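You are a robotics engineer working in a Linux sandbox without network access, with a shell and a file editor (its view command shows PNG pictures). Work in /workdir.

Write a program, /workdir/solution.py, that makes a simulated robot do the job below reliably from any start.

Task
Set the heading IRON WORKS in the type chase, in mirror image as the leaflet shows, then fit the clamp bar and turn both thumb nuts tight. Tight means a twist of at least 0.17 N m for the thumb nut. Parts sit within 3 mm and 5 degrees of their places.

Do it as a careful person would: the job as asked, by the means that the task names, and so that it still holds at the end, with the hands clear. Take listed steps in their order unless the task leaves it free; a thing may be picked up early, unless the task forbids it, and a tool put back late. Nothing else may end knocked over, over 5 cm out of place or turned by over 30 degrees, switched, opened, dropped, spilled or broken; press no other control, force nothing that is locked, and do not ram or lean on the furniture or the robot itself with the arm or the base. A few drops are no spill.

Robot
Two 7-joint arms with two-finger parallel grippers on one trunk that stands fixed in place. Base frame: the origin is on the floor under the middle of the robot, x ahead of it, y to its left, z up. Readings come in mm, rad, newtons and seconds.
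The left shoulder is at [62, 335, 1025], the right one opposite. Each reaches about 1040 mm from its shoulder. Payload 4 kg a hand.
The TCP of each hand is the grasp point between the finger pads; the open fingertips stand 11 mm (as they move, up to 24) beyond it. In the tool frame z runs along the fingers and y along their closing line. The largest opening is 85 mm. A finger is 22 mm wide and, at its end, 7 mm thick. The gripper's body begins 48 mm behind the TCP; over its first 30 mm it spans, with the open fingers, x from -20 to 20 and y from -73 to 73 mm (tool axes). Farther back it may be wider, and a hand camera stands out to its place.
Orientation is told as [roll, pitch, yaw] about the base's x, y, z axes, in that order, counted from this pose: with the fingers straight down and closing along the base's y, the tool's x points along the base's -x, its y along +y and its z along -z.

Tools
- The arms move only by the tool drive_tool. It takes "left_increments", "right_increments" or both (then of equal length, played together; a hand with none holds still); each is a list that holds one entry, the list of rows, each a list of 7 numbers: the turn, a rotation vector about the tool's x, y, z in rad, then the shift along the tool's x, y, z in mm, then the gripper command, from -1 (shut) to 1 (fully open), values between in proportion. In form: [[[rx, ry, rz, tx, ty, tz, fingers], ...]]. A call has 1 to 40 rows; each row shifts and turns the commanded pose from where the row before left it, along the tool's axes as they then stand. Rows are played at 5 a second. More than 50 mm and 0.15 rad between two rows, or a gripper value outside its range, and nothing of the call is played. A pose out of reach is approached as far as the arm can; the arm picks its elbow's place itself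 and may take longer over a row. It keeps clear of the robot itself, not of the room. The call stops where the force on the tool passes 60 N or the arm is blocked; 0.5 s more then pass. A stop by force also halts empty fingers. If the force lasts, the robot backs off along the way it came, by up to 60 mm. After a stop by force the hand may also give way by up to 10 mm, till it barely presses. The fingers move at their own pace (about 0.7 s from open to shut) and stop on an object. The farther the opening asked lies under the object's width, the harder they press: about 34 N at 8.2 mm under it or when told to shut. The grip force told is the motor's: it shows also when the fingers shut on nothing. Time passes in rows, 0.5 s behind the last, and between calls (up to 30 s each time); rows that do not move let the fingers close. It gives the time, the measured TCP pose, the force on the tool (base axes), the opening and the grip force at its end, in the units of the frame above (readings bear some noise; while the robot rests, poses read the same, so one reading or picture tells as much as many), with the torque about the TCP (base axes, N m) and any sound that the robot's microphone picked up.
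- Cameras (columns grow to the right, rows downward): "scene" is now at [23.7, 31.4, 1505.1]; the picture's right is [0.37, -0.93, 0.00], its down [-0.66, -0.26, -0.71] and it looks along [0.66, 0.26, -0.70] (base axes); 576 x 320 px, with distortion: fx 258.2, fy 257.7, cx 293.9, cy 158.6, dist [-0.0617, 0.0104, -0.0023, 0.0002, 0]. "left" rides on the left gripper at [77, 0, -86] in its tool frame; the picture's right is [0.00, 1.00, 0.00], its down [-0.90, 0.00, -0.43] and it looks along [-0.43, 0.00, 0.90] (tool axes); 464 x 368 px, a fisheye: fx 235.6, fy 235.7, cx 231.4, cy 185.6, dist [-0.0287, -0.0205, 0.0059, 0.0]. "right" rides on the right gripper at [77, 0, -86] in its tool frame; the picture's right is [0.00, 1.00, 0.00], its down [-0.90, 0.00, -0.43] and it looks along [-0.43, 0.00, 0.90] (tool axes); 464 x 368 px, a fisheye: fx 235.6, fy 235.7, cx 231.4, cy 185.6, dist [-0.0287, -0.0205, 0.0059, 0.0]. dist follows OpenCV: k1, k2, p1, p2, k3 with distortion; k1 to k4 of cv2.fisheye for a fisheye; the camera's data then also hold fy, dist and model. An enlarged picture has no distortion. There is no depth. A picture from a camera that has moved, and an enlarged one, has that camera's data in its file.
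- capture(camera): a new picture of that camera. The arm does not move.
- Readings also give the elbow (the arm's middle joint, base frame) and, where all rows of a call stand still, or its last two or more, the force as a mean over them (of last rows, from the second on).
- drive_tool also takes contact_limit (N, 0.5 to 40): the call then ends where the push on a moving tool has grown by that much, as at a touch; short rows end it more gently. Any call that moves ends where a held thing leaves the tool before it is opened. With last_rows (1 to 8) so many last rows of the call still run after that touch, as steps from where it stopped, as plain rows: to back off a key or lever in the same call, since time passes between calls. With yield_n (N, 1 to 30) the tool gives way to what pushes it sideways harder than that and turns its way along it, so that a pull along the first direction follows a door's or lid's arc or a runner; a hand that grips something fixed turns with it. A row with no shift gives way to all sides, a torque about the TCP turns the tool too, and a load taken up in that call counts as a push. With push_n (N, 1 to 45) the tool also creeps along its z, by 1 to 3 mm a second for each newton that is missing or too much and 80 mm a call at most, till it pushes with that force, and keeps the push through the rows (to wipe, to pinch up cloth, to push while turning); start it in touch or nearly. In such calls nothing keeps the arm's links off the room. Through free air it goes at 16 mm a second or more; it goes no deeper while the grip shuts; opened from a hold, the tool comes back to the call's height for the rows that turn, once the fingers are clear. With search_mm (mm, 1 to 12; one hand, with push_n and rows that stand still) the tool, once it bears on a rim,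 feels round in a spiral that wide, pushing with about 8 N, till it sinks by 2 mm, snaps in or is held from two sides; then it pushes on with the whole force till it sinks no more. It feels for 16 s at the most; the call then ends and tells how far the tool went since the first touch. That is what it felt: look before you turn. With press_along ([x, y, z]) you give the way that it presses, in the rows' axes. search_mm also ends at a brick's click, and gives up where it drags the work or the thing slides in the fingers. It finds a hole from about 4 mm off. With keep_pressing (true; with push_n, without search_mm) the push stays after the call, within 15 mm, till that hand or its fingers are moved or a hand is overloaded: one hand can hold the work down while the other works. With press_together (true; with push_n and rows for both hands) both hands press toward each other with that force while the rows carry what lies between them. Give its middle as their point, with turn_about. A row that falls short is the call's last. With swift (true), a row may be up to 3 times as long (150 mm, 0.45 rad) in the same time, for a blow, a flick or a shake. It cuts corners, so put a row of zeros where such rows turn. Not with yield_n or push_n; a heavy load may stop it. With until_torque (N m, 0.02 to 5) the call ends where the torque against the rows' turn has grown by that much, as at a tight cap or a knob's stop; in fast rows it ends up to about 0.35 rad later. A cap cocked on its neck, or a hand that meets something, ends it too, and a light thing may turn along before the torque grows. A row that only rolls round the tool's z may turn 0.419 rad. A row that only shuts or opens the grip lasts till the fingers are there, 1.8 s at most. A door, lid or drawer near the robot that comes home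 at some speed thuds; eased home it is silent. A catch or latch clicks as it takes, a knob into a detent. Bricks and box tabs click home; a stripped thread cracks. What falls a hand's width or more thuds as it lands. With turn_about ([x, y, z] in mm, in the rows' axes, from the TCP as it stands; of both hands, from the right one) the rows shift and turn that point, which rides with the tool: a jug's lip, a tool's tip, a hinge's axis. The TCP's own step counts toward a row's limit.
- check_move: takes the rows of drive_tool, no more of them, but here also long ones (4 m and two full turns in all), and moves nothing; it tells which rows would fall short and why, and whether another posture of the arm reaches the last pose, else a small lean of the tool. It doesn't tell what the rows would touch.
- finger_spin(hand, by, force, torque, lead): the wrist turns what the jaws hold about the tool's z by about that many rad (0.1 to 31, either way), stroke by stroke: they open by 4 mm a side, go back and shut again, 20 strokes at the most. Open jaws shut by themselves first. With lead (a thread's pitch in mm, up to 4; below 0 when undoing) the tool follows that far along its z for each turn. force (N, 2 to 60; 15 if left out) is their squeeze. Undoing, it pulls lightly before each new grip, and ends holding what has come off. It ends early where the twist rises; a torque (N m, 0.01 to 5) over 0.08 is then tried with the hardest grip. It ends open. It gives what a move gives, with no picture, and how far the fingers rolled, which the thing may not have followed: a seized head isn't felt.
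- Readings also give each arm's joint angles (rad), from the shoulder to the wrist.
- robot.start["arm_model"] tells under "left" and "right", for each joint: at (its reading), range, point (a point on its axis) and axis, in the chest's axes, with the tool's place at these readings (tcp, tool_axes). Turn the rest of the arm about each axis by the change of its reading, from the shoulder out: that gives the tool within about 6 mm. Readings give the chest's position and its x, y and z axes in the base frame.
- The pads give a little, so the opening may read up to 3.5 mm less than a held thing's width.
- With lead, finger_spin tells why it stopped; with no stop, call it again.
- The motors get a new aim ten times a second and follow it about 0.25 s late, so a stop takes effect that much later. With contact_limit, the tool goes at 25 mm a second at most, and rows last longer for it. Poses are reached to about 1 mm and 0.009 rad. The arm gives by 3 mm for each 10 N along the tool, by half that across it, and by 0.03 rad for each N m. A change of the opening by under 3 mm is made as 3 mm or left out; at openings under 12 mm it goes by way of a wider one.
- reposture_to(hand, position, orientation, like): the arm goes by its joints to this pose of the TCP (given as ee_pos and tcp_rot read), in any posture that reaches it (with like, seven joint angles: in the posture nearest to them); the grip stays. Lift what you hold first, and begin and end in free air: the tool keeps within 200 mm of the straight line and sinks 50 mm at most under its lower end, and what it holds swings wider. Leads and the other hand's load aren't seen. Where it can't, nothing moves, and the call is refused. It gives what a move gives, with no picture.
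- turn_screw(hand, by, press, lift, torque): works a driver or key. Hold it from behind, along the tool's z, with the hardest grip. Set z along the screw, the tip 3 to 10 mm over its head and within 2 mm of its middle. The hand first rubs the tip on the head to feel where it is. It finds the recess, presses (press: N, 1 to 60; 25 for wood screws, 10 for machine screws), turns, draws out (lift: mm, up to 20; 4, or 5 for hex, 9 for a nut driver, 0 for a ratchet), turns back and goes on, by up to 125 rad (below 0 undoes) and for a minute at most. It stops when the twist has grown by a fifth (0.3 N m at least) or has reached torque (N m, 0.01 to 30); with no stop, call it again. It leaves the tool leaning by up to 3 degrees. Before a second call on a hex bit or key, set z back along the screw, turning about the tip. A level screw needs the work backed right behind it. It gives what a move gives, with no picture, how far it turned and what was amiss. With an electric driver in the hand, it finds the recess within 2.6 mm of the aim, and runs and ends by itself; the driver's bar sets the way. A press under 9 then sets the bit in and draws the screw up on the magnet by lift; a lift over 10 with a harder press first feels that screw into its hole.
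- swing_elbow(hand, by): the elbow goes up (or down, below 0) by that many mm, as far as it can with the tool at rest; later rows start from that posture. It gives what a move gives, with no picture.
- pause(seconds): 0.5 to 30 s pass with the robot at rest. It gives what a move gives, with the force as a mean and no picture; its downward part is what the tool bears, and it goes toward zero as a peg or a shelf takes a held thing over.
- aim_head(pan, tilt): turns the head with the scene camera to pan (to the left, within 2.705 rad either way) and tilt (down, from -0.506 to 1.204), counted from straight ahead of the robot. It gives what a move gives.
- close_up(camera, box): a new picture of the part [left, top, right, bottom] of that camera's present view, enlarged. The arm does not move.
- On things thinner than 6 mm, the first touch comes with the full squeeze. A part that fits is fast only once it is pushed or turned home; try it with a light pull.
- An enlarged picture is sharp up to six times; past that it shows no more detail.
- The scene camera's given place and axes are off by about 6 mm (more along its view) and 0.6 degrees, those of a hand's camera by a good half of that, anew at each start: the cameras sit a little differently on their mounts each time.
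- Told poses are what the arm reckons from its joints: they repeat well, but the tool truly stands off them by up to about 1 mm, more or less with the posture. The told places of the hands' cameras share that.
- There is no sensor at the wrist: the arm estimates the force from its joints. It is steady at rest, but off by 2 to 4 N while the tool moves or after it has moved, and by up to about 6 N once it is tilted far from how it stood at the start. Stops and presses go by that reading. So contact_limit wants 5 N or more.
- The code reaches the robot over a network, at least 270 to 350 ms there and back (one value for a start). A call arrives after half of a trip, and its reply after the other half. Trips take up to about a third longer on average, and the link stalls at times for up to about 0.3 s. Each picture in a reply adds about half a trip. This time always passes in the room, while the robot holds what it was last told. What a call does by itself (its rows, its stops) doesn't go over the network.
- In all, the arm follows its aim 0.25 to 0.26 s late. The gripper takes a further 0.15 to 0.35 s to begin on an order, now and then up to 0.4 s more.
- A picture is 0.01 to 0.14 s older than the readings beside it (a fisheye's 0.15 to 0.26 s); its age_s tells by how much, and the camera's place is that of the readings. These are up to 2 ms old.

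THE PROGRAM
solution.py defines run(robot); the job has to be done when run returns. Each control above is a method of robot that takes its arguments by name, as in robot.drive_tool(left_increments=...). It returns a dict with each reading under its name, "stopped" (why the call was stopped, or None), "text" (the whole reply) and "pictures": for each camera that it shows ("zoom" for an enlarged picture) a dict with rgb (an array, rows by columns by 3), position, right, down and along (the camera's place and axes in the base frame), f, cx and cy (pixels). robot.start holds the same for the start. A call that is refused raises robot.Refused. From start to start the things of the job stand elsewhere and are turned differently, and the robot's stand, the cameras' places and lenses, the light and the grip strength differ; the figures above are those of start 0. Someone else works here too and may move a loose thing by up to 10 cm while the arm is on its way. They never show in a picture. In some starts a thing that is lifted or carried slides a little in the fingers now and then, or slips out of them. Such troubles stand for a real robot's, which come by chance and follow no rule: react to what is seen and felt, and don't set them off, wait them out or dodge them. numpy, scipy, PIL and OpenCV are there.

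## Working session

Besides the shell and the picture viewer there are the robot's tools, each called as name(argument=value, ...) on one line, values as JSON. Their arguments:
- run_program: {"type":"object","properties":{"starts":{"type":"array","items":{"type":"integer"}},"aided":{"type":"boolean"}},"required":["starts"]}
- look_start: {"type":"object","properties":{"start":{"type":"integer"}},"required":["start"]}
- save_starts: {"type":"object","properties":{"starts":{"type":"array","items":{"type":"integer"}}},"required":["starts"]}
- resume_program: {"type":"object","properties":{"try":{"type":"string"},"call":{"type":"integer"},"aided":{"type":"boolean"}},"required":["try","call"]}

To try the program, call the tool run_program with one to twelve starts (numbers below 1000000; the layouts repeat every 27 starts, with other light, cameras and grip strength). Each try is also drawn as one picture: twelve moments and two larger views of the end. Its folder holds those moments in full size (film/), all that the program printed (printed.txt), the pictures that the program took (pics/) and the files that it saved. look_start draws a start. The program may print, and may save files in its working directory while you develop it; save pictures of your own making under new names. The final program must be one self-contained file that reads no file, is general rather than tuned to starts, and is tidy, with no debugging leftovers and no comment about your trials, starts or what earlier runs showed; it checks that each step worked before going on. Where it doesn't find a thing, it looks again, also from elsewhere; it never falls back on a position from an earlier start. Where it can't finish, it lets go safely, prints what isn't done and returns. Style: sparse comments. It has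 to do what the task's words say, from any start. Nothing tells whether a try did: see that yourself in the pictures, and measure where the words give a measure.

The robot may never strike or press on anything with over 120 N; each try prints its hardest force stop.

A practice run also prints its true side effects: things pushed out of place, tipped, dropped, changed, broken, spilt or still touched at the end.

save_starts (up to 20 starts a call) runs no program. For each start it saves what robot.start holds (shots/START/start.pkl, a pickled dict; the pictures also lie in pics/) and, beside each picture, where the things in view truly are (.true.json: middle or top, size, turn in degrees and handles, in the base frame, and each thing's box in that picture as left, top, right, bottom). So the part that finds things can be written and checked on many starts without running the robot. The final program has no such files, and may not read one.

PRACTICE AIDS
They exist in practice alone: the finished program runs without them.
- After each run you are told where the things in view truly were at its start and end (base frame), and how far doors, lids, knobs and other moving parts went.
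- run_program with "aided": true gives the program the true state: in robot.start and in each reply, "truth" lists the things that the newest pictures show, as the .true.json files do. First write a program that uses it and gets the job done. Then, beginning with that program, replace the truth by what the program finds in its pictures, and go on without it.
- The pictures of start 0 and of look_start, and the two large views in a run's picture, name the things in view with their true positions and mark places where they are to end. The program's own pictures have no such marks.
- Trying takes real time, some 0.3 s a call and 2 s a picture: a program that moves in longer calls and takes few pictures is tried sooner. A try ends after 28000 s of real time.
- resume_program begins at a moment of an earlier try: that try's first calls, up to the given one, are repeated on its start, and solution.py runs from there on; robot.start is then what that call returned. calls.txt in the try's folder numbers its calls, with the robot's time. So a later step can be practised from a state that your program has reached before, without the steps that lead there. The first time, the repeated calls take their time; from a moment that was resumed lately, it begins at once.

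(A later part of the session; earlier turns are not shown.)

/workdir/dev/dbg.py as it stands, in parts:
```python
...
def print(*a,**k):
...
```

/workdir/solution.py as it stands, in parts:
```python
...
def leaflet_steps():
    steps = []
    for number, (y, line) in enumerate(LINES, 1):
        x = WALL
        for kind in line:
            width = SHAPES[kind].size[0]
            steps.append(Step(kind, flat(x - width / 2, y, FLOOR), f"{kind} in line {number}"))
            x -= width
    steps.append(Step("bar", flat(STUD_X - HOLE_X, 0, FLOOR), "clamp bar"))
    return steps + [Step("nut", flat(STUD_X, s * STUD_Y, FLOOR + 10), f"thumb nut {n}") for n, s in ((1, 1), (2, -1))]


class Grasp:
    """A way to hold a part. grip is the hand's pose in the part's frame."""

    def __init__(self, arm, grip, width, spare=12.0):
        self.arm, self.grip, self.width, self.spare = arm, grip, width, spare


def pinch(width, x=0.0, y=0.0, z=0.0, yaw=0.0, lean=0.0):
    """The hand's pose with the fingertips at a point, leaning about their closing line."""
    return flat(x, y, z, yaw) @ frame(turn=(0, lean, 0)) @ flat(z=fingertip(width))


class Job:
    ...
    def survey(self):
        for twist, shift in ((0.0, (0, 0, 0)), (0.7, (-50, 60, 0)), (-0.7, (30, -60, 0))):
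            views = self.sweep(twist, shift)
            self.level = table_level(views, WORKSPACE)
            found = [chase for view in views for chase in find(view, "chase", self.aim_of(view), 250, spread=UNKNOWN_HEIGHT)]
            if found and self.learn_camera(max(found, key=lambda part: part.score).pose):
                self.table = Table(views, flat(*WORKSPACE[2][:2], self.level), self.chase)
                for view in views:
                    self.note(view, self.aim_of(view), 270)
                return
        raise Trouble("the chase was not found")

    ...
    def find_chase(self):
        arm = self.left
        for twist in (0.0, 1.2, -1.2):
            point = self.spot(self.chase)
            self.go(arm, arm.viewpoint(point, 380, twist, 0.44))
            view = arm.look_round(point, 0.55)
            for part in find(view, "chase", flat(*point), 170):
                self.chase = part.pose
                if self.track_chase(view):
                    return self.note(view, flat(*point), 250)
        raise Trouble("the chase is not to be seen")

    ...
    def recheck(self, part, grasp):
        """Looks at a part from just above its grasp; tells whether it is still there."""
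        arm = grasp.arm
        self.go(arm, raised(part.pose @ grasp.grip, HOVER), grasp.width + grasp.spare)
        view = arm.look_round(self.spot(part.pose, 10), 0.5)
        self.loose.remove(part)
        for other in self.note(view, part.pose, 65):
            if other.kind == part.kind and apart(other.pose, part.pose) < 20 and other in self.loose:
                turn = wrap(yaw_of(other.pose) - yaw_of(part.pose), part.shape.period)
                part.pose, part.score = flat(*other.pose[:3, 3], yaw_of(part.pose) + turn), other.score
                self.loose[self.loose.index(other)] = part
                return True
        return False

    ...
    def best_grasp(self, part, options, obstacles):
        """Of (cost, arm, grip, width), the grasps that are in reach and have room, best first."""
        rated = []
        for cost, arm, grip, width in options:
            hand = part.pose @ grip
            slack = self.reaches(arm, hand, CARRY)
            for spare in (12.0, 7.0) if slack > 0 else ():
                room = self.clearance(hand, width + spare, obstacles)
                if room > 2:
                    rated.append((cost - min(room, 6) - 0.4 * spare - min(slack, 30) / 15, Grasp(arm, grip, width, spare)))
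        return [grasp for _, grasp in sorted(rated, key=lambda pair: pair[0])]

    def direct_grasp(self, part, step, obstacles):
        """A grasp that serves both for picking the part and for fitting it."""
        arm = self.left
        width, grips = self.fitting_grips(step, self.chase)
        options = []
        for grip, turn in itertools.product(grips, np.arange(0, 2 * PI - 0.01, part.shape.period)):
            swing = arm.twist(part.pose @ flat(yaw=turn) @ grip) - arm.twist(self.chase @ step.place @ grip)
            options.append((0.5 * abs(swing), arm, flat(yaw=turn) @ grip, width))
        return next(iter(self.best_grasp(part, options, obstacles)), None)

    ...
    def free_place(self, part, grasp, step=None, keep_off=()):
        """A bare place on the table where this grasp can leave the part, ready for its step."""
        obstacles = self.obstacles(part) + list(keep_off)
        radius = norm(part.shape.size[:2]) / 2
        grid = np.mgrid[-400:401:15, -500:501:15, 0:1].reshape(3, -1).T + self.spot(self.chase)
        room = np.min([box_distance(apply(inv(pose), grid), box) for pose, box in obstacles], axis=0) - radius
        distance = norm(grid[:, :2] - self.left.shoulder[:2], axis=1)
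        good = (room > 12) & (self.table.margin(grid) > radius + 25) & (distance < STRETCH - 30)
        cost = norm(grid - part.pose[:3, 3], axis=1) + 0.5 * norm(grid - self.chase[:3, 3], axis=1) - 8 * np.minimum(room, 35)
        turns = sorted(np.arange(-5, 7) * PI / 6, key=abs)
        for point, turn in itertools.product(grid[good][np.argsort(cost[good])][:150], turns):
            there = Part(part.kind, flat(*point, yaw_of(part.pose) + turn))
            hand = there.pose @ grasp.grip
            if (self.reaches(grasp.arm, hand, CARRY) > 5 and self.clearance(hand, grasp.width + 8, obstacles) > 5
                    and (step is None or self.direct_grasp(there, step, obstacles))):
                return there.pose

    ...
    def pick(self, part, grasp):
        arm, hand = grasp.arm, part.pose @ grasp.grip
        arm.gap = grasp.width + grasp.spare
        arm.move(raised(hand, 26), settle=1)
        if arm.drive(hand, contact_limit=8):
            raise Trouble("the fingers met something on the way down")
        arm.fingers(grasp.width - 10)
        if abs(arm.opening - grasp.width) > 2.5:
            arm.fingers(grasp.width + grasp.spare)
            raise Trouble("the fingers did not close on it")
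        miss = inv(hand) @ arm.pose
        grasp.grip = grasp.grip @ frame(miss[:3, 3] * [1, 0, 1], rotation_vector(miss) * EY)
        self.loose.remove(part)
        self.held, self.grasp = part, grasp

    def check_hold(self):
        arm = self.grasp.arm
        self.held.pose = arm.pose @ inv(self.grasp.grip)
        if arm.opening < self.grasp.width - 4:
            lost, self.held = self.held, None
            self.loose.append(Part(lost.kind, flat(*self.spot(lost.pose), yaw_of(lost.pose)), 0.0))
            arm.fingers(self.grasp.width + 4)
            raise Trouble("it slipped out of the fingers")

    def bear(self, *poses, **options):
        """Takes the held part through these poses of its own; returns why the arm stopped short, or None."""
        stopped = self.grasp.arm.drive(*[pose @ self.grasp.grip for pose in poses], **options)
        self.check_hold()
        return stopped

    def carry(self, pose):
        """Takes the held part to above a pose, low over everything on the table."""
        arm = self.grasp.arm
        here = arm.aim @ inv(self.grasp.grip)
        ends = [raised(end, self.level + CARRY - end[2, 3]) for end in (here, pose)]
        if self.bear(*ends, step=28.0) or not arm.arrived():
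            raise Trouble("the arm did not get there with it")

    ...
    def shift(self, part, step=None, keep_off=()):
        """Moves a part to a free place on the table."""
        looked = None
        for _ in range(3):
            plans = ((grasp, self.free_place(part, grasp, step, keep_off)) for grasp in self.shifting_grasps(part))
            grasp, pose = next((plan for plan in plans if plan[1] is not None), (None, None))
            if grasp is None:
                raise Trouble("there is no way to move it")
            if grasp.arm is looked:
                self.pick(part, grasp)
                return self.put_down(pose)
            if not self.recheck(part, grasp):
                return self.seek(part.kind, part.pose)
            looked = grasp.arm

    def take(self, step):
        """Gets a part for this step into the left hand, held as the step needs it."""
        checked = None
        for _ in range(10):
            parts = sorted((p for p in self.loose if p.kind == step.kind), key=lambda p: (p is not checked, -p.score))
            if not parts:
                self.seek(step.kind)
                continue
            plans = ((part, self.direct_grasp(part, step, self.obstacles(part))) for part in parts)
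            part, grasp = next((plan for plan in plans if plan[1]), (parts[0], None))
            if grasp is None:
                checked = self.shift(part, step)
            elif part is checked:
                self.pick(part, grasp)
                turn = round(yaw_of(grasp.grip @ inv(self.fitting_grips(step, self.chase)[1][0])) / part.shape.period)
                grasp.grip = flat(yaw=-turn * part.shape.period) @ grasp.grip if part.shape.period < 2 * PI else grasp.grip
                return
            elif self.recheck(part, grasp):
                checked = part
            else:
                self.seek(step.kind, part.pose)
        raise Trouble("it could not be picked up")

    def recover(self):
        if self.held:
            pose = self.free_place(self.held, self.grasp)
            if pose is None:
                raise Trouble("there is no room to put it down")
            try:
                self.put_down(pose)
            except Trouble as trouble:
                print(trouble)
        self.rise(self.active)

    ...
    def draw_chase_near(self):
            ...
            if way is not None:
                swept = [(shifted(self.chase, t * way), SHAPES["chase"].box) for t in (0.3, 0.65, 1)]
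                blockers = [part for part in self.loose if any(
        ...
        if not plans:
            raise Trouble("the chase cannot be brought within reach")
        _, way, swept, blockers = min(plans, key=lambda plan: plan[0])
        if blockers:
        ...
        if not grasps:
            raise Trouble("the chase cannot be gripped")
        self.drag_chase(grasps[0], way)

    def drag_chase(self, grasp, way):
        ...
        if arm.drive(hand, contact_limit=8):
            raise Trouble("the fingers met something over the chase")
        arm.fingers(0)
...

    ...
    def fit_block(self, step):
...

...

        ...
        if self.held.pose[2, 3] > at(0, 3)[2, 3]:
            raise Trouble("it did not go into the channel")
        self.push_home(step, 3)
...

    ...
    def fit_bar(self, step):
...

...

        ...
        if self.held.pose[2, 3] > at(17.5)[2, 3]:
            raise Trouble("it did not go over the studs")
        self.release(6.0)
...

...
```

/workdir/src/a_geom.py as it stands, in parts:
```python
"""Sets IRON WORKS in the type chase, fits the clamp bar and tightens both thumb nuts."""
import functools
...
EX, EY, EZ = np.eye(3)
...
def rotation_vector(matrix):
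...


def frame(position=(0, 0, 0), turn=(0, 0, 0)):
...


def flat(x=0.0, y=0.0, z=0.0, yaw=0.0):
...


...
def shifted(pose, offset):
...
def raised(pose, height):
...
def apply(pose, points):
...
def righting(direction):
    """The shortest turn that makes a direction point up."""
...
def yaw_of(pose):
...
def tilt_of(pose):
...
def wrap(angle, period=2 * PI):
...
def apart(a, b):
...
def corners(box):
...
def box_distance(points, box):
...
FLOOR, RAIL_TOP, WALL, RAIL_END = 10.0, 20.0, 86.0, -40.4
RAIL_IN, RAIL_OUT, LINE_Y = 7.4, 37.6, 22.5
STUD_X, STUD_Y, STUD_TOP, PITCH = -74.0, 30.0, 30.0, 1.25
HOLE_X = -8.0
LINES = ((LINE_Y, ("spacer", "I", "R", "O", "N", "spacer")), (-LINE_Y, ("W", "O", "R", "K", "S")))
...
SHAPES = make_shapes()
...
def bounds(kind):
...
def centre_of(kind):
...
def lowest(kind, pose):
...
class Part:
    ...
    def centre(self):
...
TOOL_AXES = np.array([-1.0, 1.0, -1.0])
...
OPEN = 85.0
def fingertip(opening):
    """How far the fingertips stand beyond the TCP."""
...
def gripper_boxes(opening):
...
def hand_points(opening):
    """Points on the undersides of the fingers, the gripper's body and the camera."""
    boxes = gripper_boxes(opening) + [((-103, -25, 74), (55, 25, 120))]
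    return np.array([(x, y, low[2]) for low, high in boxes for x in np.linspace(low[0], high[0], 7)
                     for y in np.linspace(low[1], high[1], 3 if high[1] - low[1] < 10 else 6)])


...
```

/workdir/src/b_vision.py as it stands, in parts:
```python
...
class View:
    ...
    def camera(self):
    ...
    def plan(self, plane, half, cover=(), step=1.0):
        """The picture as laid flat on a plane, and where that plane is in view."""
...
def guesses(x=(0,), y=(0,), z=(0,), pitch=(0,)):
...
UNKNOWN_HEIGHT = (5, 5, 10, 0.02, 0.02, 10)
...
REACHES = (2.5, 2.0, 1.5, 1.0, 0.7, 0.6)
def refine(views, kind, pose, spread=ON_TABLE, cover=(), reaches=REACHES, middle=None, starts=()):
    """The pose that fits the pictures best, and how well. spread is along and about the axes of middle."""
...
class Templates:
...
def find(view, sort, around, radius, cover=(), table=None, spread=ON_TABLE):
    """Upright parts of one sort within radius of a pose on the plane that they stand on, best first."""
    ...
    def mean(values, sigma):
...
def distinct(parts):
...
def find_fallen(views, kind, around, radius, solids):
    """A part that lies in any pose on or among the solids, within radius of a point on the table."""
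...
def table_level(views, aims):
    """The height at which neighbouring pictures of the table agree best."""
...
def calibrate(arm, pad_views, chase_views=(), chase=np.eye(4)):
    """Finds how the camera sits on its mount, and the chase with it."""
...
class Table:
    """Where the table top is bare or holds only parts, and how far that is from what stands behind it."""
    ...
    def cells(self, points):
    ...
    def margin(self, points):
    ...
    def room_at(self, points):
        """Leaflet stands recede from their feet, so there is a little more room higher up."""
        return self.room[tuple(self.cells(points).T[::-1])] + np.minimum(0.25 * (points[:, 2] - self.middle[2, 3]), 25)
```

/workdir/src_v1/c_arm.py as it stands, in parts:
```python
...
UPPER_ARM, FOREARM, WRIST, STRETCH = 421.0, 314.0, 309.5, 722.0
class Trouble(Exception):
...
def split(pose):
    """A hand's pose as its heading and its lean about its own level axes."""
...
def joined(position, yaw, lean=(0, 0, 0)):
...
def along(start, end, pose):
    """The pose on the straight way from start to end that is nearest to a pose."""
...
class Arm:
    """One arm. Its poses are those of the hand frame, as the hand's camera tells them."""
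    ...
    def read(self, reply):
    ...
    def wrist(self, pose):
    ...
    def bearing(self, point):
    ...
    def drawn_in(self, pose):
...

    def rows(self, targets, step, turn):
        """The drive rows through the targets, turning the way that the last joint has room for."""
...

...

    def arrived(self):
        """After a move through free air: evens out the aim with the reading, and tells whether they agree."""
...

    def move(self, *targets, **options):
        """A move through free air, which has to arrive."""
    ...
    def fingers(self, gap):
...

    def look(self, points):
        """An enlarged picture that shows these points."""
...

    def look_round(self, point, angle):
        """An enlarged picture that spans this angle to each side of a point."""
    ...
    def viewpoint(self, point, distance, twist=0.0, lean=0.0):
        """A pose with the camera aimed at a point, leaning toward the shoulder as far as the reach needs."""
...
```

View /tmp/a.png

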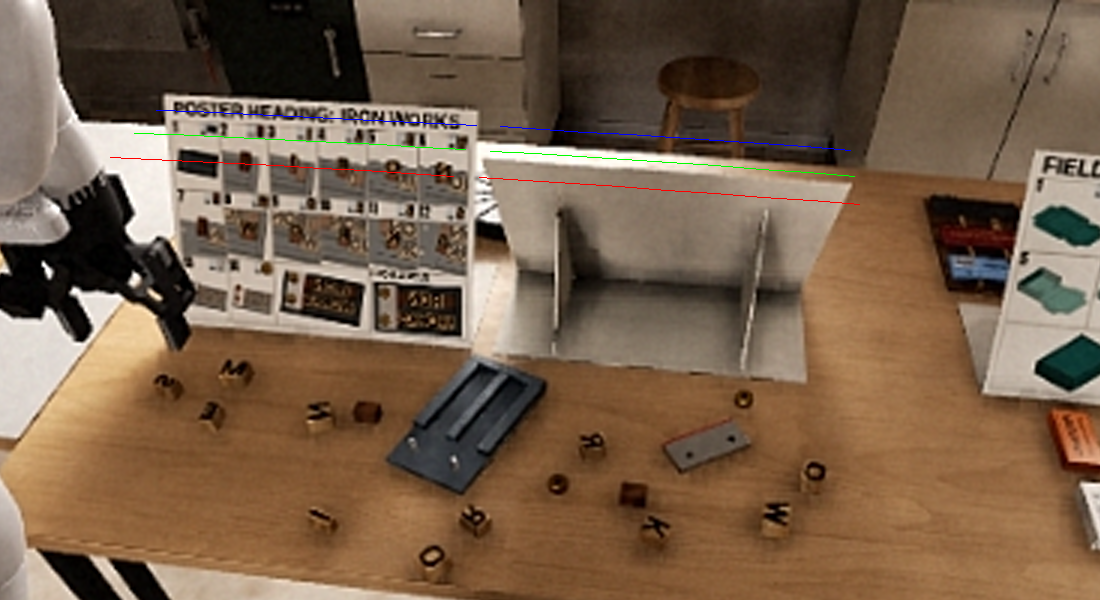

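```bash
cd /workdir && python - <<'E'
p='src/c_arm.py'; s=open(p).read()
a=s.index("    def rows(self"); b=s.index("    def arrived(self)")
s=s[:a]+'''    def path(self, targets, step, turn):
        """The poses on the way through the targets, turning the way that the last joint has room for."""
        poses = [self.aim]
        sign = -1 if self.side == "left" else 1
        twist = sign * self.roll + wrap(self.twist(self.aim) - sign * self.roll)
        for target in targets:
            (yaw, lean), (_, end_lean) = split(poses[-1]), split(target)
            start, way = poses[-1][:3, 3], target[:3, 3] - poses[-1][:3, 3]
            swing = self.twist(target) - twist + self.bearing(target[:3, 3]) - self.bearing(start)
            twist = self.twist(target)
            n = int(max(norm(way) / step, (abs(swing) + norm(end_lean - lean)) / turn)) + 1
            poses += [self.drawn_in(joined(start + t * way, yaw + t * swing, lean + t * (end_lean - lean)))
                      for t in np.arange(1, n) / n] + [target]
        return poses

    def drive(self, *targets, step=36.0, turn=0.14, settle=2, **options):
        """Returns why the arm stopped short, or None."""
        changes = [inv(a) @ b for a, b in itertools.pairwise(self.path(targets, step, turn))] + [np.eye(4)] * settle
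        rows = [[*rotation_vector(c) * TOOL_AXES, *c[:3, 3] * TOOL_AXES, 2 * self.gap / OPEN - 1] for c in changes]
        for i in range(0, len(rows), 40):
            increments = {self.side + "_increments": [np.array(rows[i:i + 40]).tolist()]}
            stopped = self.read(self.robot.drive_tool(**increments, **options))
            if stopped:
                on_line = targets and "row's line" in stopped
                self.aim = along(self.aim, targets[0], self.pose) if on_line else self.pose
                return stopped
        self.aim = targets[-1] if targets else self.aim

'''+s[b:]
s=s.replace('''    def look(self, points):''','''    def spin(self, by, **options):
        """Turns what the fingers hold along its thread; returns why that ended early, or None."""
        stopped = self.read(self.robot.finger_spin(hand=self.side, by=by, lead=float(np.sign(by) * PITCH), **options))
        self.aim, self.gap = self.pose, self.opening
        return stopped

    def look(self, points):''')
open(p,'w').write(s)

p='src/b_vision.py'; s=open(p).read()
s=s.replace('''        """Leaflet stands recede from their feet, so there is a little more room higher up."""
        return self.room[tuple(self.cells(points).T[::-1])] + np.minimum(0.25 * (points[:, 2] - self.middle[2, 3]), 25)
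''','''        """Leaflet stands recede from their feet, so there is more room higher up."""
        recess = np.interp(points[:, 2] - self.middle[2, 3], (0, 160, 285, 330), (0, 40, 40, 400))
        return self.room[tuple(self.cells(points).T[::-1])] + recess
''')
open(p,'w').write(s)

p='src/a_geom.py'; s=open(p).read()
s=s.replace('''    """Points on the undersides of the fingers, the gripper's body and the camera."""
    boxes = gripper_boxes(opening) + [((-103, -25, 74), (55, 25, 120))]
''','''    """Points on the undersides of the fingers, the gripper's body, the camera and the wrist."""
    boxes = gripper_boxes(opening) + [((-103, -25, 74), (55, 25, 120))]
    boxes += [((-45, -45, z), (45, 45, z + 80)) for z in (150, 230)]
''')
open(p,'w').write(s)
E
cat > src/d_job.py <<'E'
# ---------------------------------------------------------------- the steps

class Step:
    def __init__(self, kind, place, name):
        self.kind, self.place, self.name = kind, place, name


def leaflet_lines():
    lines = []
    for number, (y, kinds) in enumerate(LINES, 1):
        widths = [SHAPES[kind].size[0] for kind in kinds]
        lines.append([Step(kind, flat(WALL - end + width / 2, y, FLOOR), f"{kind} in line {number}")
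                      for kind, width, end in zip(kinds, widths, np.cumsum(widths))])
    return lines


TYPE_LINES = leaflet_lines()
BAR = Step("bar", flat(STUD_X - HOLE_X, 0, FLOOR), "clamp bar")
NUTS = [Step("nut", flat(STUD_X, s * STUD_Y, FLOOR + 10), f"thumb nut {n}") for n, s in ((1, 1), (2, -1))]
STEPS = [*TYPE_LINES[0], *TYPE_LINES[1], BAR, *NUTS]
WORKSPACE = [np.array([690.0, y, 740.0]) for y in (620, 420, 220, 20, -180)]
CARRY, HOVER = 45.0, 60.0
TORQUE = 0.3


# ---------------------------------------------------------------- looking about

class Scene:
    """What is known of the things on the table, and the ways to look at them."""

    def __init__(self, robot):
        self.robot = robot
        self.left, self.right = Arm(robot, "left"), Arm(robot, "right")
        self.level = WORKSPACE[0][2]
        self.active = self.chase = self.table = self.held = None
        self.loose, self.done = [], []
        self.setbacks = 0

    @property
    def todo(self):
        return [step for step in STEPS if step not in self.done]

    def lacks(self, kind):
        return sum(part.kind == kind for part in self.loose) < sum(step.kind == kind for step in self.todo)

    def fitted(self, but=None):
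        return [(self.chase @ step.place, bounds(step.kind)) for step in self.done if step is not but]

    def chase_boxes(self):
        return [(self.chase, box) for box in SHAPES["chase"].solids]

    def obstacles(self, but=None):
        return [part.solid for part in self.loose if part is not but] + self.chase_boxes() + self.fitted()

    def spot(self, pose, height=0.0):
        return np.array([*pose[:2, 3], self.level + height])

    def on_table(self, part):
        return part.upright and abs(part.pose[2, 3] - self.level) < 3

    def on_chase(self, part):
        return not box_distance(apply(inv(self.chase), part.centre) * [1, 1, 0], SHAPES["chase"].box) > 4

    def use(self, arm):
        if self.active is not arm:
            self.park(self.right if arm is self.left else self.left)
            self.active = arm
        if arm is self.right and not arm.lens.any():
            arm.fingers(OPEN)
            calibrate(arm, [self.look_at_pads(arm)])

    def rise(self, arm, height=CARRY + 5):
        lift = self.level + height - apply(arm.aim, hand_points(round(arm.opening)))[:, 2].min()
        if lift > 0:
            arm.move(arm.drawn_in(raised(arm.aim, lift + 3)), settle=0)

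    def room(self, hand, opening=OPEN):
        return self.table.room_at(apply(hand, hand_points(round(opening)))).min() if self.table else np.inf

    def clear_way(self, arm, *targets):
        """The targets, with a detour if the hand would swing into what stands at the back of the table."""
        def least_room(way):
            return min(self.room(pose, arm.gap) for pose in arm.path(way, 40, 0.3))

        start, *rest = targets
        ways = [[start, shifted(start, -back * EX), *[shifted(pose, -back * EX) for pose in rest], rest[-1]]
                for back in (40, 80, 120)]
        enough = min(3, self.room(start, arm.gap), self.room(rest[-1], arm.gap)) - 1
        return next((way for way in [targets] + ways if least_room(way) > enough), ways[-1])

    def go(self, arm, pose, gap=OPEN):
        self.use(arm)
        self.rise(arm)
        arm.gap = gap
        arm.move(*self.clear_way(arm, arm.aim, arm.drawn_in(pose))[1:])

    def park(self, arm):
        self.rise(arm)
        point = arm.shoulder + [330, 0.5 * arm.shoulder[1], 35]
        up = arm.drawn_in(raised(arm.aim, np.clip(point[2] - arm.aim[2, 3], 0, 100)))
        arm.move(*self.clear_way(arm, up, flat(*point, arm.bearing(point) + PI)))

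    def face(self, point, distance, twist=0.0, lean=0.0, gap=OPEN):
        """Aims the left hand's camera at a point; after a setback, from a slightly different side."""
        pose = self.left.viewpoint(point, distance, twist + 0.2 * np.sin(2.4 * self.setbacks), lean)
        self.go(self.left, shifted(pose, EX * min(0, self.room(pose) - 10)), gap)

    def look_at_pads(self, arm):
        half = arm.opening / 2 + 14
        return arm.look(apply(arm.pose, corners(((-11, -half, -32), (11, half, 32)))))

    def look_from_sides(self, point, angle):
        for twist, lean in ((0.0, 0.0), (2.0, 0.0), (-2.0, 0.0)):
            self.face(point, 230, twist, lean)
            yield self.left.look_round(point, angle)

    def sweep(self, turn):
        twist, shift = ((0.0, (0, 0, 0)), (0.7, (-50, 60, 0)), (-0.7, (30, -60, 0)))[turn % 3]
        for point in WORKSPACE:
            point = np.array([*point[:2], self.level]) + shift
            self.face(point, 400, twist, 0.44)
            yield self.left.look_round(point, 0.53)

    def aim_of(self, view):
        eye, axis = view.camera[:3, 3], view.camera[:3, 2]
        return flat(*(eye + axis * (self.level - eye[2]) / axis[2]))

    def survey(self):
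        views = list(self.sweep(self.setbacks))
        self.level = table_level(views, WORKSPACE)
        found = [part for view in views for part in find(view, "chase", self.aim_of(view), 250, spread=UNKNOWN_HEIGHT)]
        if not found or not self.learn_camera(max(found, key=lambda part: part.score).pose):
            raise Trouble("the chase was not found")
        self.table = Table(views, flat(*WORKSPACE[2][:2], self.level), self.chase)
        for view in views:
            self.note(view, self.aim_of(view), 270)
        spots = [part.centre for part in self.loose if part.score > 0.7] + list(apply(self.chase, corners(bounds("chase"))))
        self.firm_ground = cv2.convexHull(np.float32(spots)[:, :2].copy())

    def learn_camera(self, chase):
        arm, pads, views = self.left, [], []
        for twist, distance, gap in ((2.0, 230, OPEN), (0.0, 290, 40), (-2.0, 230, OPEN)):
            self.face(apply(chase, (0, 0, 15)), distance, twist, gap=gap)
            views.append(arm.look(apply(chase, 1.15 * corners(bounds("chase")))))
            if twist >= 0:
                pads.append(self.look_at_pads(arm))
        self.chase, quality = calibrate(arm, pads, views, flat(*chase[:3, 3], yaw_of(chase)))
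        self.level = self.chase[2, 3]
        return quality > 0.55

    def note(self, view, around, radius):
        """Updates the parts that stand on the table from a picture, and returns those seen in it."""
        cover = [(self.chase, SHAPES["chase"].box)] + self.fitted()
        cover += [part.solid for part in self.loose if not self.on_table(part)]
        seen = distinct([part for sort in ("letter", "spacer", "nut", "bar")
                         for part in find(view, sort, around, radius, cover, self.table) if part.score > 0.6])
        for part in seen:
            part.pose = flat(*self.spot(part.pose), yaw_of(part.pose))
        self.loose = distinct(self.loose + seen)
        return seen

    def track_chase(self, views, cover=()):
        """Updates the chase's pose from pictures; tells whether it is still about where it was."""
        cover = self.fitted() + [part.solid for part in self.loose if apart(part.pose, self.chase) < 170] + list(cover)
        fits = [refine(views, "chase", self.chase, (5, 5, 0.12, 0.02, 0.02, 10), cover, reaches, starts=starts)
                for reaches, starts in ((REACHES[2:], ()), (REACHES, ()), ((), guesses((-4, -2, 2, 4), (-2, 0, 2))))]
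        (pose, quality), _ = max(zip(fits, (0.06, 0.03, 0)), key=lambda pair: pair[0][1] + pair[1])
        if quality > 0.5:
            self.chase = flat(*pose[:2, 3], np.clip(pose[2, 3], self.level - 1, self.level + 1), yaw_of(pose))
        return quality > 0.5

    def find_chase(self):
        point = self.spot(self.chase)
        for twist in (0.0, 1.2, -1.2):
            self.face(point, 380, twist, 0.44)
            view = self.left.look_round(point, 0.55)
            for part in find(view, "chase", flat(*point), 170):
                before, self.chase = self.chase, part.pose
                if self.track_chase([view]):
                    return self.note(view, flat(*point), 250)
                self.chase = before
        raise Trouble("the chase is not to be seen")

    def seek(self, kind, near=None):
        """Looks for a part that stands on the table: round where it was, else all over."""
        for twist in () if near is None else (0.0, 1.3):
            self.face(self.spot(near), 300, twist, 0.44)
            self.note(self.left.look_round(self.spot(near), 0.52), flat(*self.spot(near)), 190)
            if not self.lacks(kind):
                return
        if near is not None and self.locate(kind, near):
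            return
        for view in self.sweep(self.setbacks + 1):
            self.note(view, self.aim_of(view), 270)
            if not self.lacks(kind):
                return
        raise Trouble(f"a {kind} is missing")

    def locate(self, kind, near, radius=75):
        """Looks from three sides for a part that may lie in any pose; tells whether it was found."""
        point = self.spot(near)
        views = list(self.look_from_sides(point + 15 * EZ, np.arctan((radius + 35) / 230)))
        if apart(near, self.chase) < 170:
            self.track_chase(views)
        solids = [(flat(*point), ((-500, -500, -50), (500, 500, 0)))]
        solids += [(pose, box) for pose, box in self.obstacles() if apart(pose, near) < radius + 160]
        for part in find_fallen(views, kind, point, radius, solids)[:1]:
            if part.score > 0.4:
                if tilt_of(part.pose) < 0.12 and abs(part.pose[2, 3] - self.level) < 4:
                    part.pose = flat(*self.spot(part.pose), yaw_of(part.pose))
                self.loose.append(part)
                return True
        return False

    def recheck(self, part, grasp):
        """Looks at a part from just above its grasp; tells whether it is still there."""
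        arm = grasp.arm
        self.go(arm, raised(part.pose @ grasp.grip, HOVER), grasp.width + grasp.spare)
        view = arm.look_round(part.centre, 0.5)
        self.loose.remove(part)
        if not self.on_table(part):
            pose, quality = refine([view], part.kind, part.pose, (2, 2, 0.1, 0.1, 0.1, 0.1), self.obstacles(),
                                   middle=flat(*part.centre))
            if quality > 0.25:
                part.pose = pose
                self.loose.append(part)
            return quality > 0.25
        for other in self.note(view, part.pose, 65):
            if other.kind == part.kind and apart(other.pose, part.pose) < 20 and other in self.loose:
                turn = wrap(yaw_of(other.pose) - yaw_of(part.pose), part.shape.period)
                part.pose, part.score = flat(*other.pose[:3, 3], yaw_of(part.pose) + turn), other.score
                self.loose[self.loose.index(other)] = part
                return True
        return False

    def measure(self, step, views, slid=8.0):
        """The part at a step's place, if it is there. A block may have slid away from the end wall by so much."""
        place = self.chase @ step.place
        cover = self.chase_boxes() + self.fitted(step) * (slid < 10)
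        if step.kind == "nut":
            spread, starts = (0.1, 0.1, 6, 0.1, 0.1, 0.1), guesses(z=range(0, 12, 2))
        elif step.kind == "bar":
            spread, starts = (0.2, 0.2, 6, 0.1, 0.1, 0.5), guesses(z=range(0, 20, 2))
        else:
            spread, starts = (slid, 1, 0.1, 0.1, 0.1, 2), guesses(np.arange(2, -slid, -2))
        part = Part(step.kind, *refine(views, step.kind, place, spread, cover, starts=starts))
        return part if part.score > 0.38 else None

    def offset(self, step, part):
        return (inv(self.chase @ step.place) @ part.pose)[:3, 3]


E
cat > src/e_hands.py <<'E'
# ---------------------------------------------------------------- picking and placing

class Grasp:
    """A way to hold a part. grip is the hand's pose in the part's frame."""

    def __init__(self, arm, grip, width, spare):
        self.arm, self.grip, self.width, self.spare = arm, grip, width, spare


def pinch(width, x=0.0, y=0.0, z=0.0, yaw=0.0, lean=0.0):
    """The hand's pose with the fingertips at a point, leaning about their closing line."""
    return flat(x, y, z, yaw) @ frame(turn=(0, lean, 0)) @ flat(z=fingertip(width))


def pad_share(length, height, x, z, lean):
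    """How much of a face the pads cover with their tips at (x, z) from its middle, as a share of a full grip."""
    u, v = np.meshgrid(np.linspace(-0.47, 0.47, 15) * length - x, np.linspace(-0.47, 0.47, 15) * height - z)
    covered = (abs(u * np.cos(lean) - v * np.sin(lean)) < 11) & (u * np.sin(lean) + v * np.cos(lean) > 0)
    return min(1.0, covered.mean() * length * height / (min(length, 22) * min(height, 13)))


def face_up(part):
    """The axis of a part that points most nearly up."""
    return max(np.vstack([np.eye(3), -np.eye(3)]), key=lambda axis: part.pose[2, :3] @ axis)


class Handler(Scene):
    """Moves parts about."""

    def __init__(self, robot):
        super().__init__(robot)
        self.grasp = None
        self.lost, self.disturbed = [], False
        self.chance = np.random.default_rng(0)

    def clearance(self, hand, opening, obstacles):
        points = apply(hand, hand_points(round(opening)))
        return min([self.table.room_at(points).min(), 3 * (points[:, 2].min() - self.level)]
                   + [box_distance(apply(inv(pose), points), box).min() for pose, box in obstacles
                      if apart(pose, hand) < 250])

    def slack(self, arm, hand, lift=CARRY):
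        return min(arm.slack(hand), arm.slack(raised(hand, lift)))

    def fitting_grips(self, step, chase):
        """The width that the left hand spans to put a part in its place, and the grips that are in reach."""
        place = chase @ step.place
        if step.kind == "nut":
            width, grips = 24, [pinch(24, z=2.5, yaw=self.left.bearing(place[:3, 3]) + PI - yaw_of(place))]
        elif step.kind == "bar":
            width, grips = 46, [pinch(46, 0, 6, 5.5, yaw) for yaw in (PI / 2, -PI / 2)]
        else:
            half = SHAPES[step.kind].size[0] / 2
            back = max(0.0, 12.5 - half) if step.place[0, 3] + half < WALL - 1 else 0.0
            width, grips = 30, [pinch(30, -back, 0, 11.7, yaw) for yaw in (0, PI)]
        return width, [grip for grip in grips if self.slack(self.left, place @ grip, CARRY - FLOOR) > 0
                       and self.room(place @ grip, width + 6) > 0]

    def workable(self, part, options, obstacles, most=12):
        """Of (cost, arm, grip, width), the grasps that are in reach and have room, best first."""
        rated = []
        for cost, arm, grip, width in sorted(options, key=lambda option: option[0]):
            hand = part.pose @ grip
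            slack = self.slack(arm, hand)
            for spare in (12.0, 7.0) if slack > 0 else ():
                room = self.clearance(hand, width + spare, obstacles)
                if room > 1.5 and self.clearance(hand, width, obstacles) > 0.5:
                    cost += self.chance.normal() * min(self.setbacks, 3) - min(room, 6) - min(slack, 30) / 15
                    rated.append((cost - 0.4 * spare, Grasp(arm, grip, width, spare)))
                    break
            if len(rated) >= 5 * most:
                break
        return [grasp for _, grasp in sorted(rated, key=lambda pair: pair[0])[:most]]

    def direct_grasp(self, part, step, obstacles):
        """A grasp that serves both for picking the part and for fitting it."""
        arm = self.left
        width, grips = self.fitting_grips(step, self.chase)
        options = []
        for grip, turn in itertools.product(grips * part.upright, np.arange(0, 2 * PI - 0.01, part.shape.period)):
            swing = arm.twist(part.pose @ flat(yaw=turn) @ grip) - arm.twist(self.chase @ step.place @ grip)
            options.append((0.5 * abs(swing), arm, flat(yaw=turn) @ grip, width))
        return next(iter(self.workable(part, options, obstacles, 4)), None)

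    def shifting_grasps(self, part, up):
        """Grasps with either hand, leaning if need be, that can leave a part with this axis of its own up."""
        rest = centre_of(part.kind) @ inv(righting(face_up(part)))
        size = abs(part.shape.size @ rest[:3, :3])
        round_sided = part.kind == "nut" and abs(rest[2, 2]) > 0.9
        options = []
        for turn in np.arange(0, 2 * PI - 0.01, PI / 8 if round_sided else PI / 2):
            axes = rest @ flat(yaw=turn)
            length, width, height = size if abs(np.cos(turn)) > 0.5 else size[[1, 0, 2]]
            if width > 60 or abs(axes[:3, 1] @ up) > 0.1:
                continue
            length = 6 if part.kind == "nut" and width > 20 else length
            rolls = {0.0, 0.1, -0.1, -round(np.arcsin((part.pose @ axes)[2, 1]), 1)}
            offsets = (-30, -15, 0, 15, 30) if part.kind == "bar" else (-5, 0, 5)
            depths = np.maximum(height / 2 - np.array([13, 10, 7, 4]), 2.5 - height / 2)
            for lean, x, z in itertools.product(np.arange(-10, 11) / 10, offsets, set(depths)):
                share = pad_share(length, height, x, z, lean)
                for roll in rolls if share > 0.4 else ():
                    grip = axes @ frame(turn=(roll, 0, 0)) @ pinch(width, x, 0, z, 0, lean)
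                    hand, tilt = part.pose @ grip, tilt_of(righting(up) @ grip)
                    if max(tilt_of(hand), tilt) < 1.01 and abs(hand[2, 1]) < 0.45:
                        cost = (6 * (tilt_of(hand) + tilt) + 25 * abs(roll) + 15 * abs(hand[2, 1]) - 8 * share
                                + 6 * abs(x) / max(length, 20))
                        options += [(cost + 2 * (arm is not self.active), arm, grip, width)
                                    for arm in (self.left, self.right)]
        return self.workable(part, options, self.obstacles(part))

    def free_place(self, part, grasp, up, step=None, keep_off=()):
        """A bare place on the table where this grasp can leave the part, ready for its step."""
        obstacles = self.obstacles(part) + list(keep_off)
        lying = frame(turn=rotation_vector(righting(part.pose[:3, :3] @ up) @ part.pose)) @ inv(centre_of(part.kind))
        lying = raised(lying, -lowest(part.kind, lying))
        if apply(lying @ grasp.grip, hand_points(round(grasp.width)))[:, 2].min() < 1:
            return None
        radius = norm(np.sort(part.shape.size)[1:]) / 2
        grid = np.mgrid[-400:401:15, -500:501:15, 0:1].reshape(3, -1).T + self.spot(self.chase)
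        room = np.min([box_distance(apply(inv(pose), grid), box) for pose, box in obstacles], axis=0) - radius
        firm = np.array([cv2.pointPolygonTest(self.firm_ground, (x, y), True) for x, y, _ in grid])
        good = ((room > 12) & (firm > radius - 30) & (self.table.margin(grid) > radius + 20)
                & (norm(grid[:, :2] - self.left.shoulder[:2], axis=1) < STRETCH - 30))
        cost = (norm(grid - part.pose[:3, 3], axis=1) + 0.5 * norm(grid - self.chase[:3, 3], axis=1)
                - 8 * np.minimum(room, 35 if up[2] > 0.9 else 70) + 20 * self.setbacks * self.chance.normal(size=len(grid)))
        turns = sorted(np.arange(-5, 7) * PI / 6, key=abs)
        for point, turn in itertools.product(grid[good][np.argsort(cost[good])][:150], turns):
            there = Part(part.kind, flat(*point, turn) @ lying)
            hand = there.pose @ grasp.grip
            if (self.slack(grasp.arm, hand) > 5 and self.clearance(hand, grasp.width + 8, obstacles) > 3
                    and (step is None or not there.upright or self.direct_grasp(there, step, obstacles))):
                return there.pose

    def lose(self, part):
        """Notes that a part lies about there, in no known pose."""
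        self.lost.append(part)
        self.disturbed |= apart(part.pose, self.chase) < 200

    def pick(self, part, grasp):
        arm, hand = grasp.arm, part.pose @ grasp.grip
        arm.gap = grasp.width + grasp.spare
        arm.move(raised(hand, 26), settle=1)
        blocked = arm.drive(hand, contact_limit=8) and arm.pose[2, 3] > hand[2, 3] + 2
        if not blocked:
            arm.fingers(grasp.width - 10)
        if part in self.loose:
            self.loose.remove(part)
        if blocked or not -2.5 < arm.opening - grasp.width < (2.5 if part.upright else 7):
            arm.fingers(grasp.width + grasp.spare)
            self.lose(part)
            raise Trouble("the fingers met something on the way down" if blocked else "the fingers did not close on it")
        miss = inv(hand) @ arm.pose
        grasp.grip = grasp.grip @ frame(miss[:3, 3] * [1, 0, 1], rotation_vector(miss) * EY)
        self.held, self.grasp = part, grasp

    def bear(self, *poses, **options):
        """Takes the held part through these poses of its own; returns why the arm stopped short, or None."""
        arm, part = self.grasp.arm, self.held
        stopped = arm.drive(*[pose @ self.grasp.grip for pose in poses], **options)
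        part.pose = arm.pose @ inv(self.grasp.grip)
        if arm.opening < self.grasp.width - 4 or "left the tool" in (stopped or ""):
            self.held = None
            self.lose(part)
            arm.fingers(self.grasp.width + 4)
            self.rise(arm, 90)
            raise Trouble("it slipped out of the fingers")
        return stopped

    def aloft(self, pose):
        """A pose of the held part, at the height where it and the hand pass over everything."""
        hand = apply(pose @ self.grasp.grip, hand_points(round(self.grasp.width)))
        return raised(pose, self.level + CARRY - min(lowest(self.held.kind, pose), hand[:, 2].min()))

    def route(self, start, end):
        """The held part's way, which goes round the chase and not over it where that is not much longer."""
        arm, grip = self.grasp.arm, self.grasp.grip
        radius = norm(self.held.shape.size[:2]) / 2
        x, y = SHAPES["chase"].size[:2] / 2 + radius + 5
        abreast = np.clip(apply(inv(self.chase), end[:3, 3])[0], -x, x)
        points = apply(self.chase, [(a, b, 0) for a in (-x, abreast, x) for b in (-y, y)])
        stops = [shifted(end, (point - end[:3, 3]) * [1, 1, 0]) for point in points]
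        stops = [stop for stop in stops if arm.slack(stop @ grip) > 0 and self.room(stop @ grip) > 5]
        weight = 12 if self.held.kind == "bar" else 2.5

        def cost(way):
            total = 10.0 * len(way)
            for a, b in itertools.pairwise(way):
                line = apply(inv(self.chase), np.linspace(a[:3, 3], b[:3, 3], 25)) * [1, 1, 0]
                over = box_distance(line, ((RAIL_END + radius / 2, -55, 0), (100, 55, 0))) < radius - 5
                total += apart(a, b) * (1 + weight * over.mean())
            return total

        return min(([start, *via, end] for n in range(3) for via in itertools.permutations(stops, n)), key=cost)

    def carry(self, pose):
        """Takes the held part to above a pose."""
        arm, grip = self.grasp.arm, self.grasp.grip
        way = self.route(self.aloft(arm.aim @ inv(grip)), self.aloft(pose))
        way = [hand @ inv(grip) for hand in self.clear_way(arm, *[stop @ grip for stop in way])]
        if self.bear(*way, step=28.0) or not arm.arrived():
            raise Trouble("the arm did not get there with it")

    def release(self, spare):
        self.grasp.arm.fingers(self.grasp.arm.opening + spare)
        part, self.held = self.held, None
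        return part

    def put_down(self, pose):
        arm = self.grasp.arm
        self.carry(pose)
        self.bear(raised(pose, 16), settle=0)
        self.bear(raised(pose, -0.5), contact_limit=6)
        settled = self.held.pose[2, 3] < pose[2, 3] + 3 and abs(arm.opening - self.grasp.width) < 2
        part = self.release(8.0)
        part.pose, part.score = pose, 0.6
        if settled and part.upright:
            self.loose.append(part)
        else:
            self.lose(part)
        self.rise(arm)

    def plan_shift(self, part, step, keep_off):
        """A grasp and a place: upright if that can be had, else a quarter turn nearer to it, else as it lies."""
        now = face_up(part)
        ups = [EZ] if now[2] > 0.9 else [EZ, now] if now[2] > -0.9 else [EY, -EY, EX, -EX, now]
        for up in ups if lowest(part.kind, part.pose) < self.level + 4 and max(abs(part.pose[2, :3])) > 0.98 else [now]:
            for grasp in self.shifting_grasps(part, up):
                pose = self.free_place(part, grasp, up, step, keep_off)
                if pose is not None:
                    return grasp, pose
        return None, None

    def shift(self, part, step=None, keep_off=(), depth=0):
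        """Moves a part to a free place on the table, or else a neighbour that is in the way of that."""
        grasp, pose = self.plan_shift(part, step, keep_off)
        if grasp is None:
            near = [other for other in self.loose if other is not part and apart(other.pose, part.pose) < 90
                    and any(step.kind == other.kind for step in STEPS)]
            if near and not depth:
                return self.shift(min(near, key=lambda other: apart(other.pose, part.pose)), None,
                                  [(flat(*self.spot(part.pose)), ((-60, -60, 0), (60, 60, 20)))], 1)
            self.loose.remove(part)
            self.lose(part)
            raise Trouble("there is no way to move it")
        if not self.recheck(part, grasp):
            return self.seek(part.kind, part.pose)
        self.pick(part, grasp)
        self.put_down(pose)

    def take(self, step):
        """Gets a part for this step into the left hand, held as the step needs it."""
        checked = None
        for _ in range(8):
            parts = sorted((p for p in self.loose if p.kind == step.kind), key=lambda p: (p is not checked, -p.score))
            plans = ((part, self.direct_grasp(part, step, self.obstacles(part))) for part in parts)
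            part, grasp = next((plan for plan in plans if plan[1]), (None, None))
            if self.lost:
                self.find_lost()
            elif not parts:
                self.seek(step.kind)
            elif grasp is None:
                checked = self.shift(parts[0], step)
            elif part is checked:
                self.go(grasp.arm, raised(part.pose @ grasp.grip, HOVER), grasp.width + grasp.spare)
                self.pick(part, grasp)
                return self.match_turn(step)
            elif self.recheck(part, grasp):
                checked = part
            else:
                self.seek(step.kind, part.pose)
        raise Trouble("it could not be picked up")

    def match_turn(self, step):
        """Counts a symmetric part as turned so that the grip on it is one that can fit it."""
        part, grasp = self.held, self.grasp
        grips = self.fitting_grips(step, self.chase)[1]
        turns = [flat(yaw=turn) for turn in np.arange(0, 2 * PI - 0.01, part.shape.period)]
        turn = min(turns, key=lambda turn: min(norm(turn @ grasp.grip - grip) for grip in grips))
        part.pose, grasp.grip = part.pose @ inv(turn), turn @ grasp.grip

    def find_lost(self):
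        while self.lost:
            part = self.lost[0]
            if not self.locate(part.kind, part.pose, 75 + 25 * min(self.setbacks // 2, 3)):
                self.seek(part.kind, part.pose)
            self.lost.pop(0)


E
cat > src/f_job.py <<'E'
# ---------------------------------------------------------------- the job

class Job(Handler):
    def run(self):
        for _ in range(5 * len(STEPS)):
            if not self.todo or self.setbacks > 9:
                break
            step = self.todo[0]
            try:
                if self.table is None:
                    self.survey()
                self.put_right()
                if step is self.todo[0]:
                    self.fit(step)
                    self.done.append(step)
                    self.setbacks = 0
                    self.disturbed = self.todo[:1] == [BAR]
            except (Trouble, self.robot.Refused) as trouble:
                print(f"{step.name}: {trouble}; trying again")
                self.setbacks += 1

    def finish(self):
        """Lets go, checks the whole work once more and takes the hands away."""
        for action in (self.empty_hand, self.inspect, lambda: self.park(self.active or self.left)):
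            try:
                action()
            except (Trouble, self.robot.Refused) as trouble:
                print(trouble)
        print("Not done: " + ", ".join(step.name for step in self.todo) if self.todo else "All is set and tight.")

    def inspect(self):
        if self.done:
            views = self.look_over_chase()
            for step in list(self.done):
                part = self.measure(step, views)
                if part is None or norm(self.offset(step, part)) > 3:
                    self.done.remove(step)

    # ------------------------------------------------------------ putting things right

    def empty_hand(self):
        if self.held:
            pose = self.free_place(self.held, self.grasp, face_up(self.held))
            if pose is None:
                raise Trouble("there is no room to put it down")
            self.put_down(pose)

    def put_right(self):
        """Deals with whatever is held, lost or astray in the chase."""
        self.empty_hand()
        for _ in range(2 * len(STEPS)):
            self.find_lost()
            strays = [part for part in self.loose if self.on_chase(part)]
            if strays:
                self.shift(max(strays, key=lambda part: 5 * part.centre[2] - apply(inv(self.chase), part.centre)[0]))
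                self.disturbed = True
            elif self.disturbed:
                self.take_stock()
            else:
                return

    def look_over_chase(self):
        for _ in range(2):
            views = list(itertools.islice(self.look_from_sides(self.spot(self.chase, 20), 0.5), 2))
            if self.track_chase(views):
                return views
            self.find_chase()
        raise Trouble("the chase is not to be seen")

    def take_stock(self):
        """Checks the type that is set; closes gaps in it, and takes back the steps of what has left its channel."""
        views = self.look_over_chase()
        self.disturbed = False
        for line in TYPE_LINES if BAR not in self.done else ():
            line = [step for step in line if step in self.done]
            parts = [self.measure(step, views) or self.measure(step, views, 70) for step in line]
            if None in parts:
                for step, part in list(zip(line, parts))[parts.index(None):]:
                    self.done.remove(step)
                    if part:
                        self.loose.append(part)
                    else:
                        self.lose(Part(step.kind, self.chase @ step.place))
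            elif parts and self.offset(line[-1], parts[-1])[0] < -1.2:
                self.close_gap(line[-1], parts[-1])

    # ------------------------------------------------------------ bringing the chase within reach

    def chase_in_reach(self, chase, margin=0.0):
        away = chase[:3, 3] - self.left.shoulder
        chase = shifted(chase, margin * away * [1, 1, 0] / norm(away[:2]))
        return all(self.fitting_grips(step, chase)[1] for step in self.todo)

    def draw_chase_near(self):
        arm = self.left
        toward = arm.bearing(self.chase[:3, 3]) + PI
        needed = {step.kind for step in STEPS}
        plans = []
        for angle in toward + np.arange(-4, 5) / 5:
            ways = (d * np.array([np.cos(angle), np.sin(angle), 0]) for d in range(10, 200, 4))
            way = next((w for w in ways if self.chase_in_reach(shifted(self.chase, w), 8)), None)
            if way is not None:
                swept = [(shifted(self.chase, t * way), SHAPES["chase"].box) for t in (0.3, 0.65, 1)]
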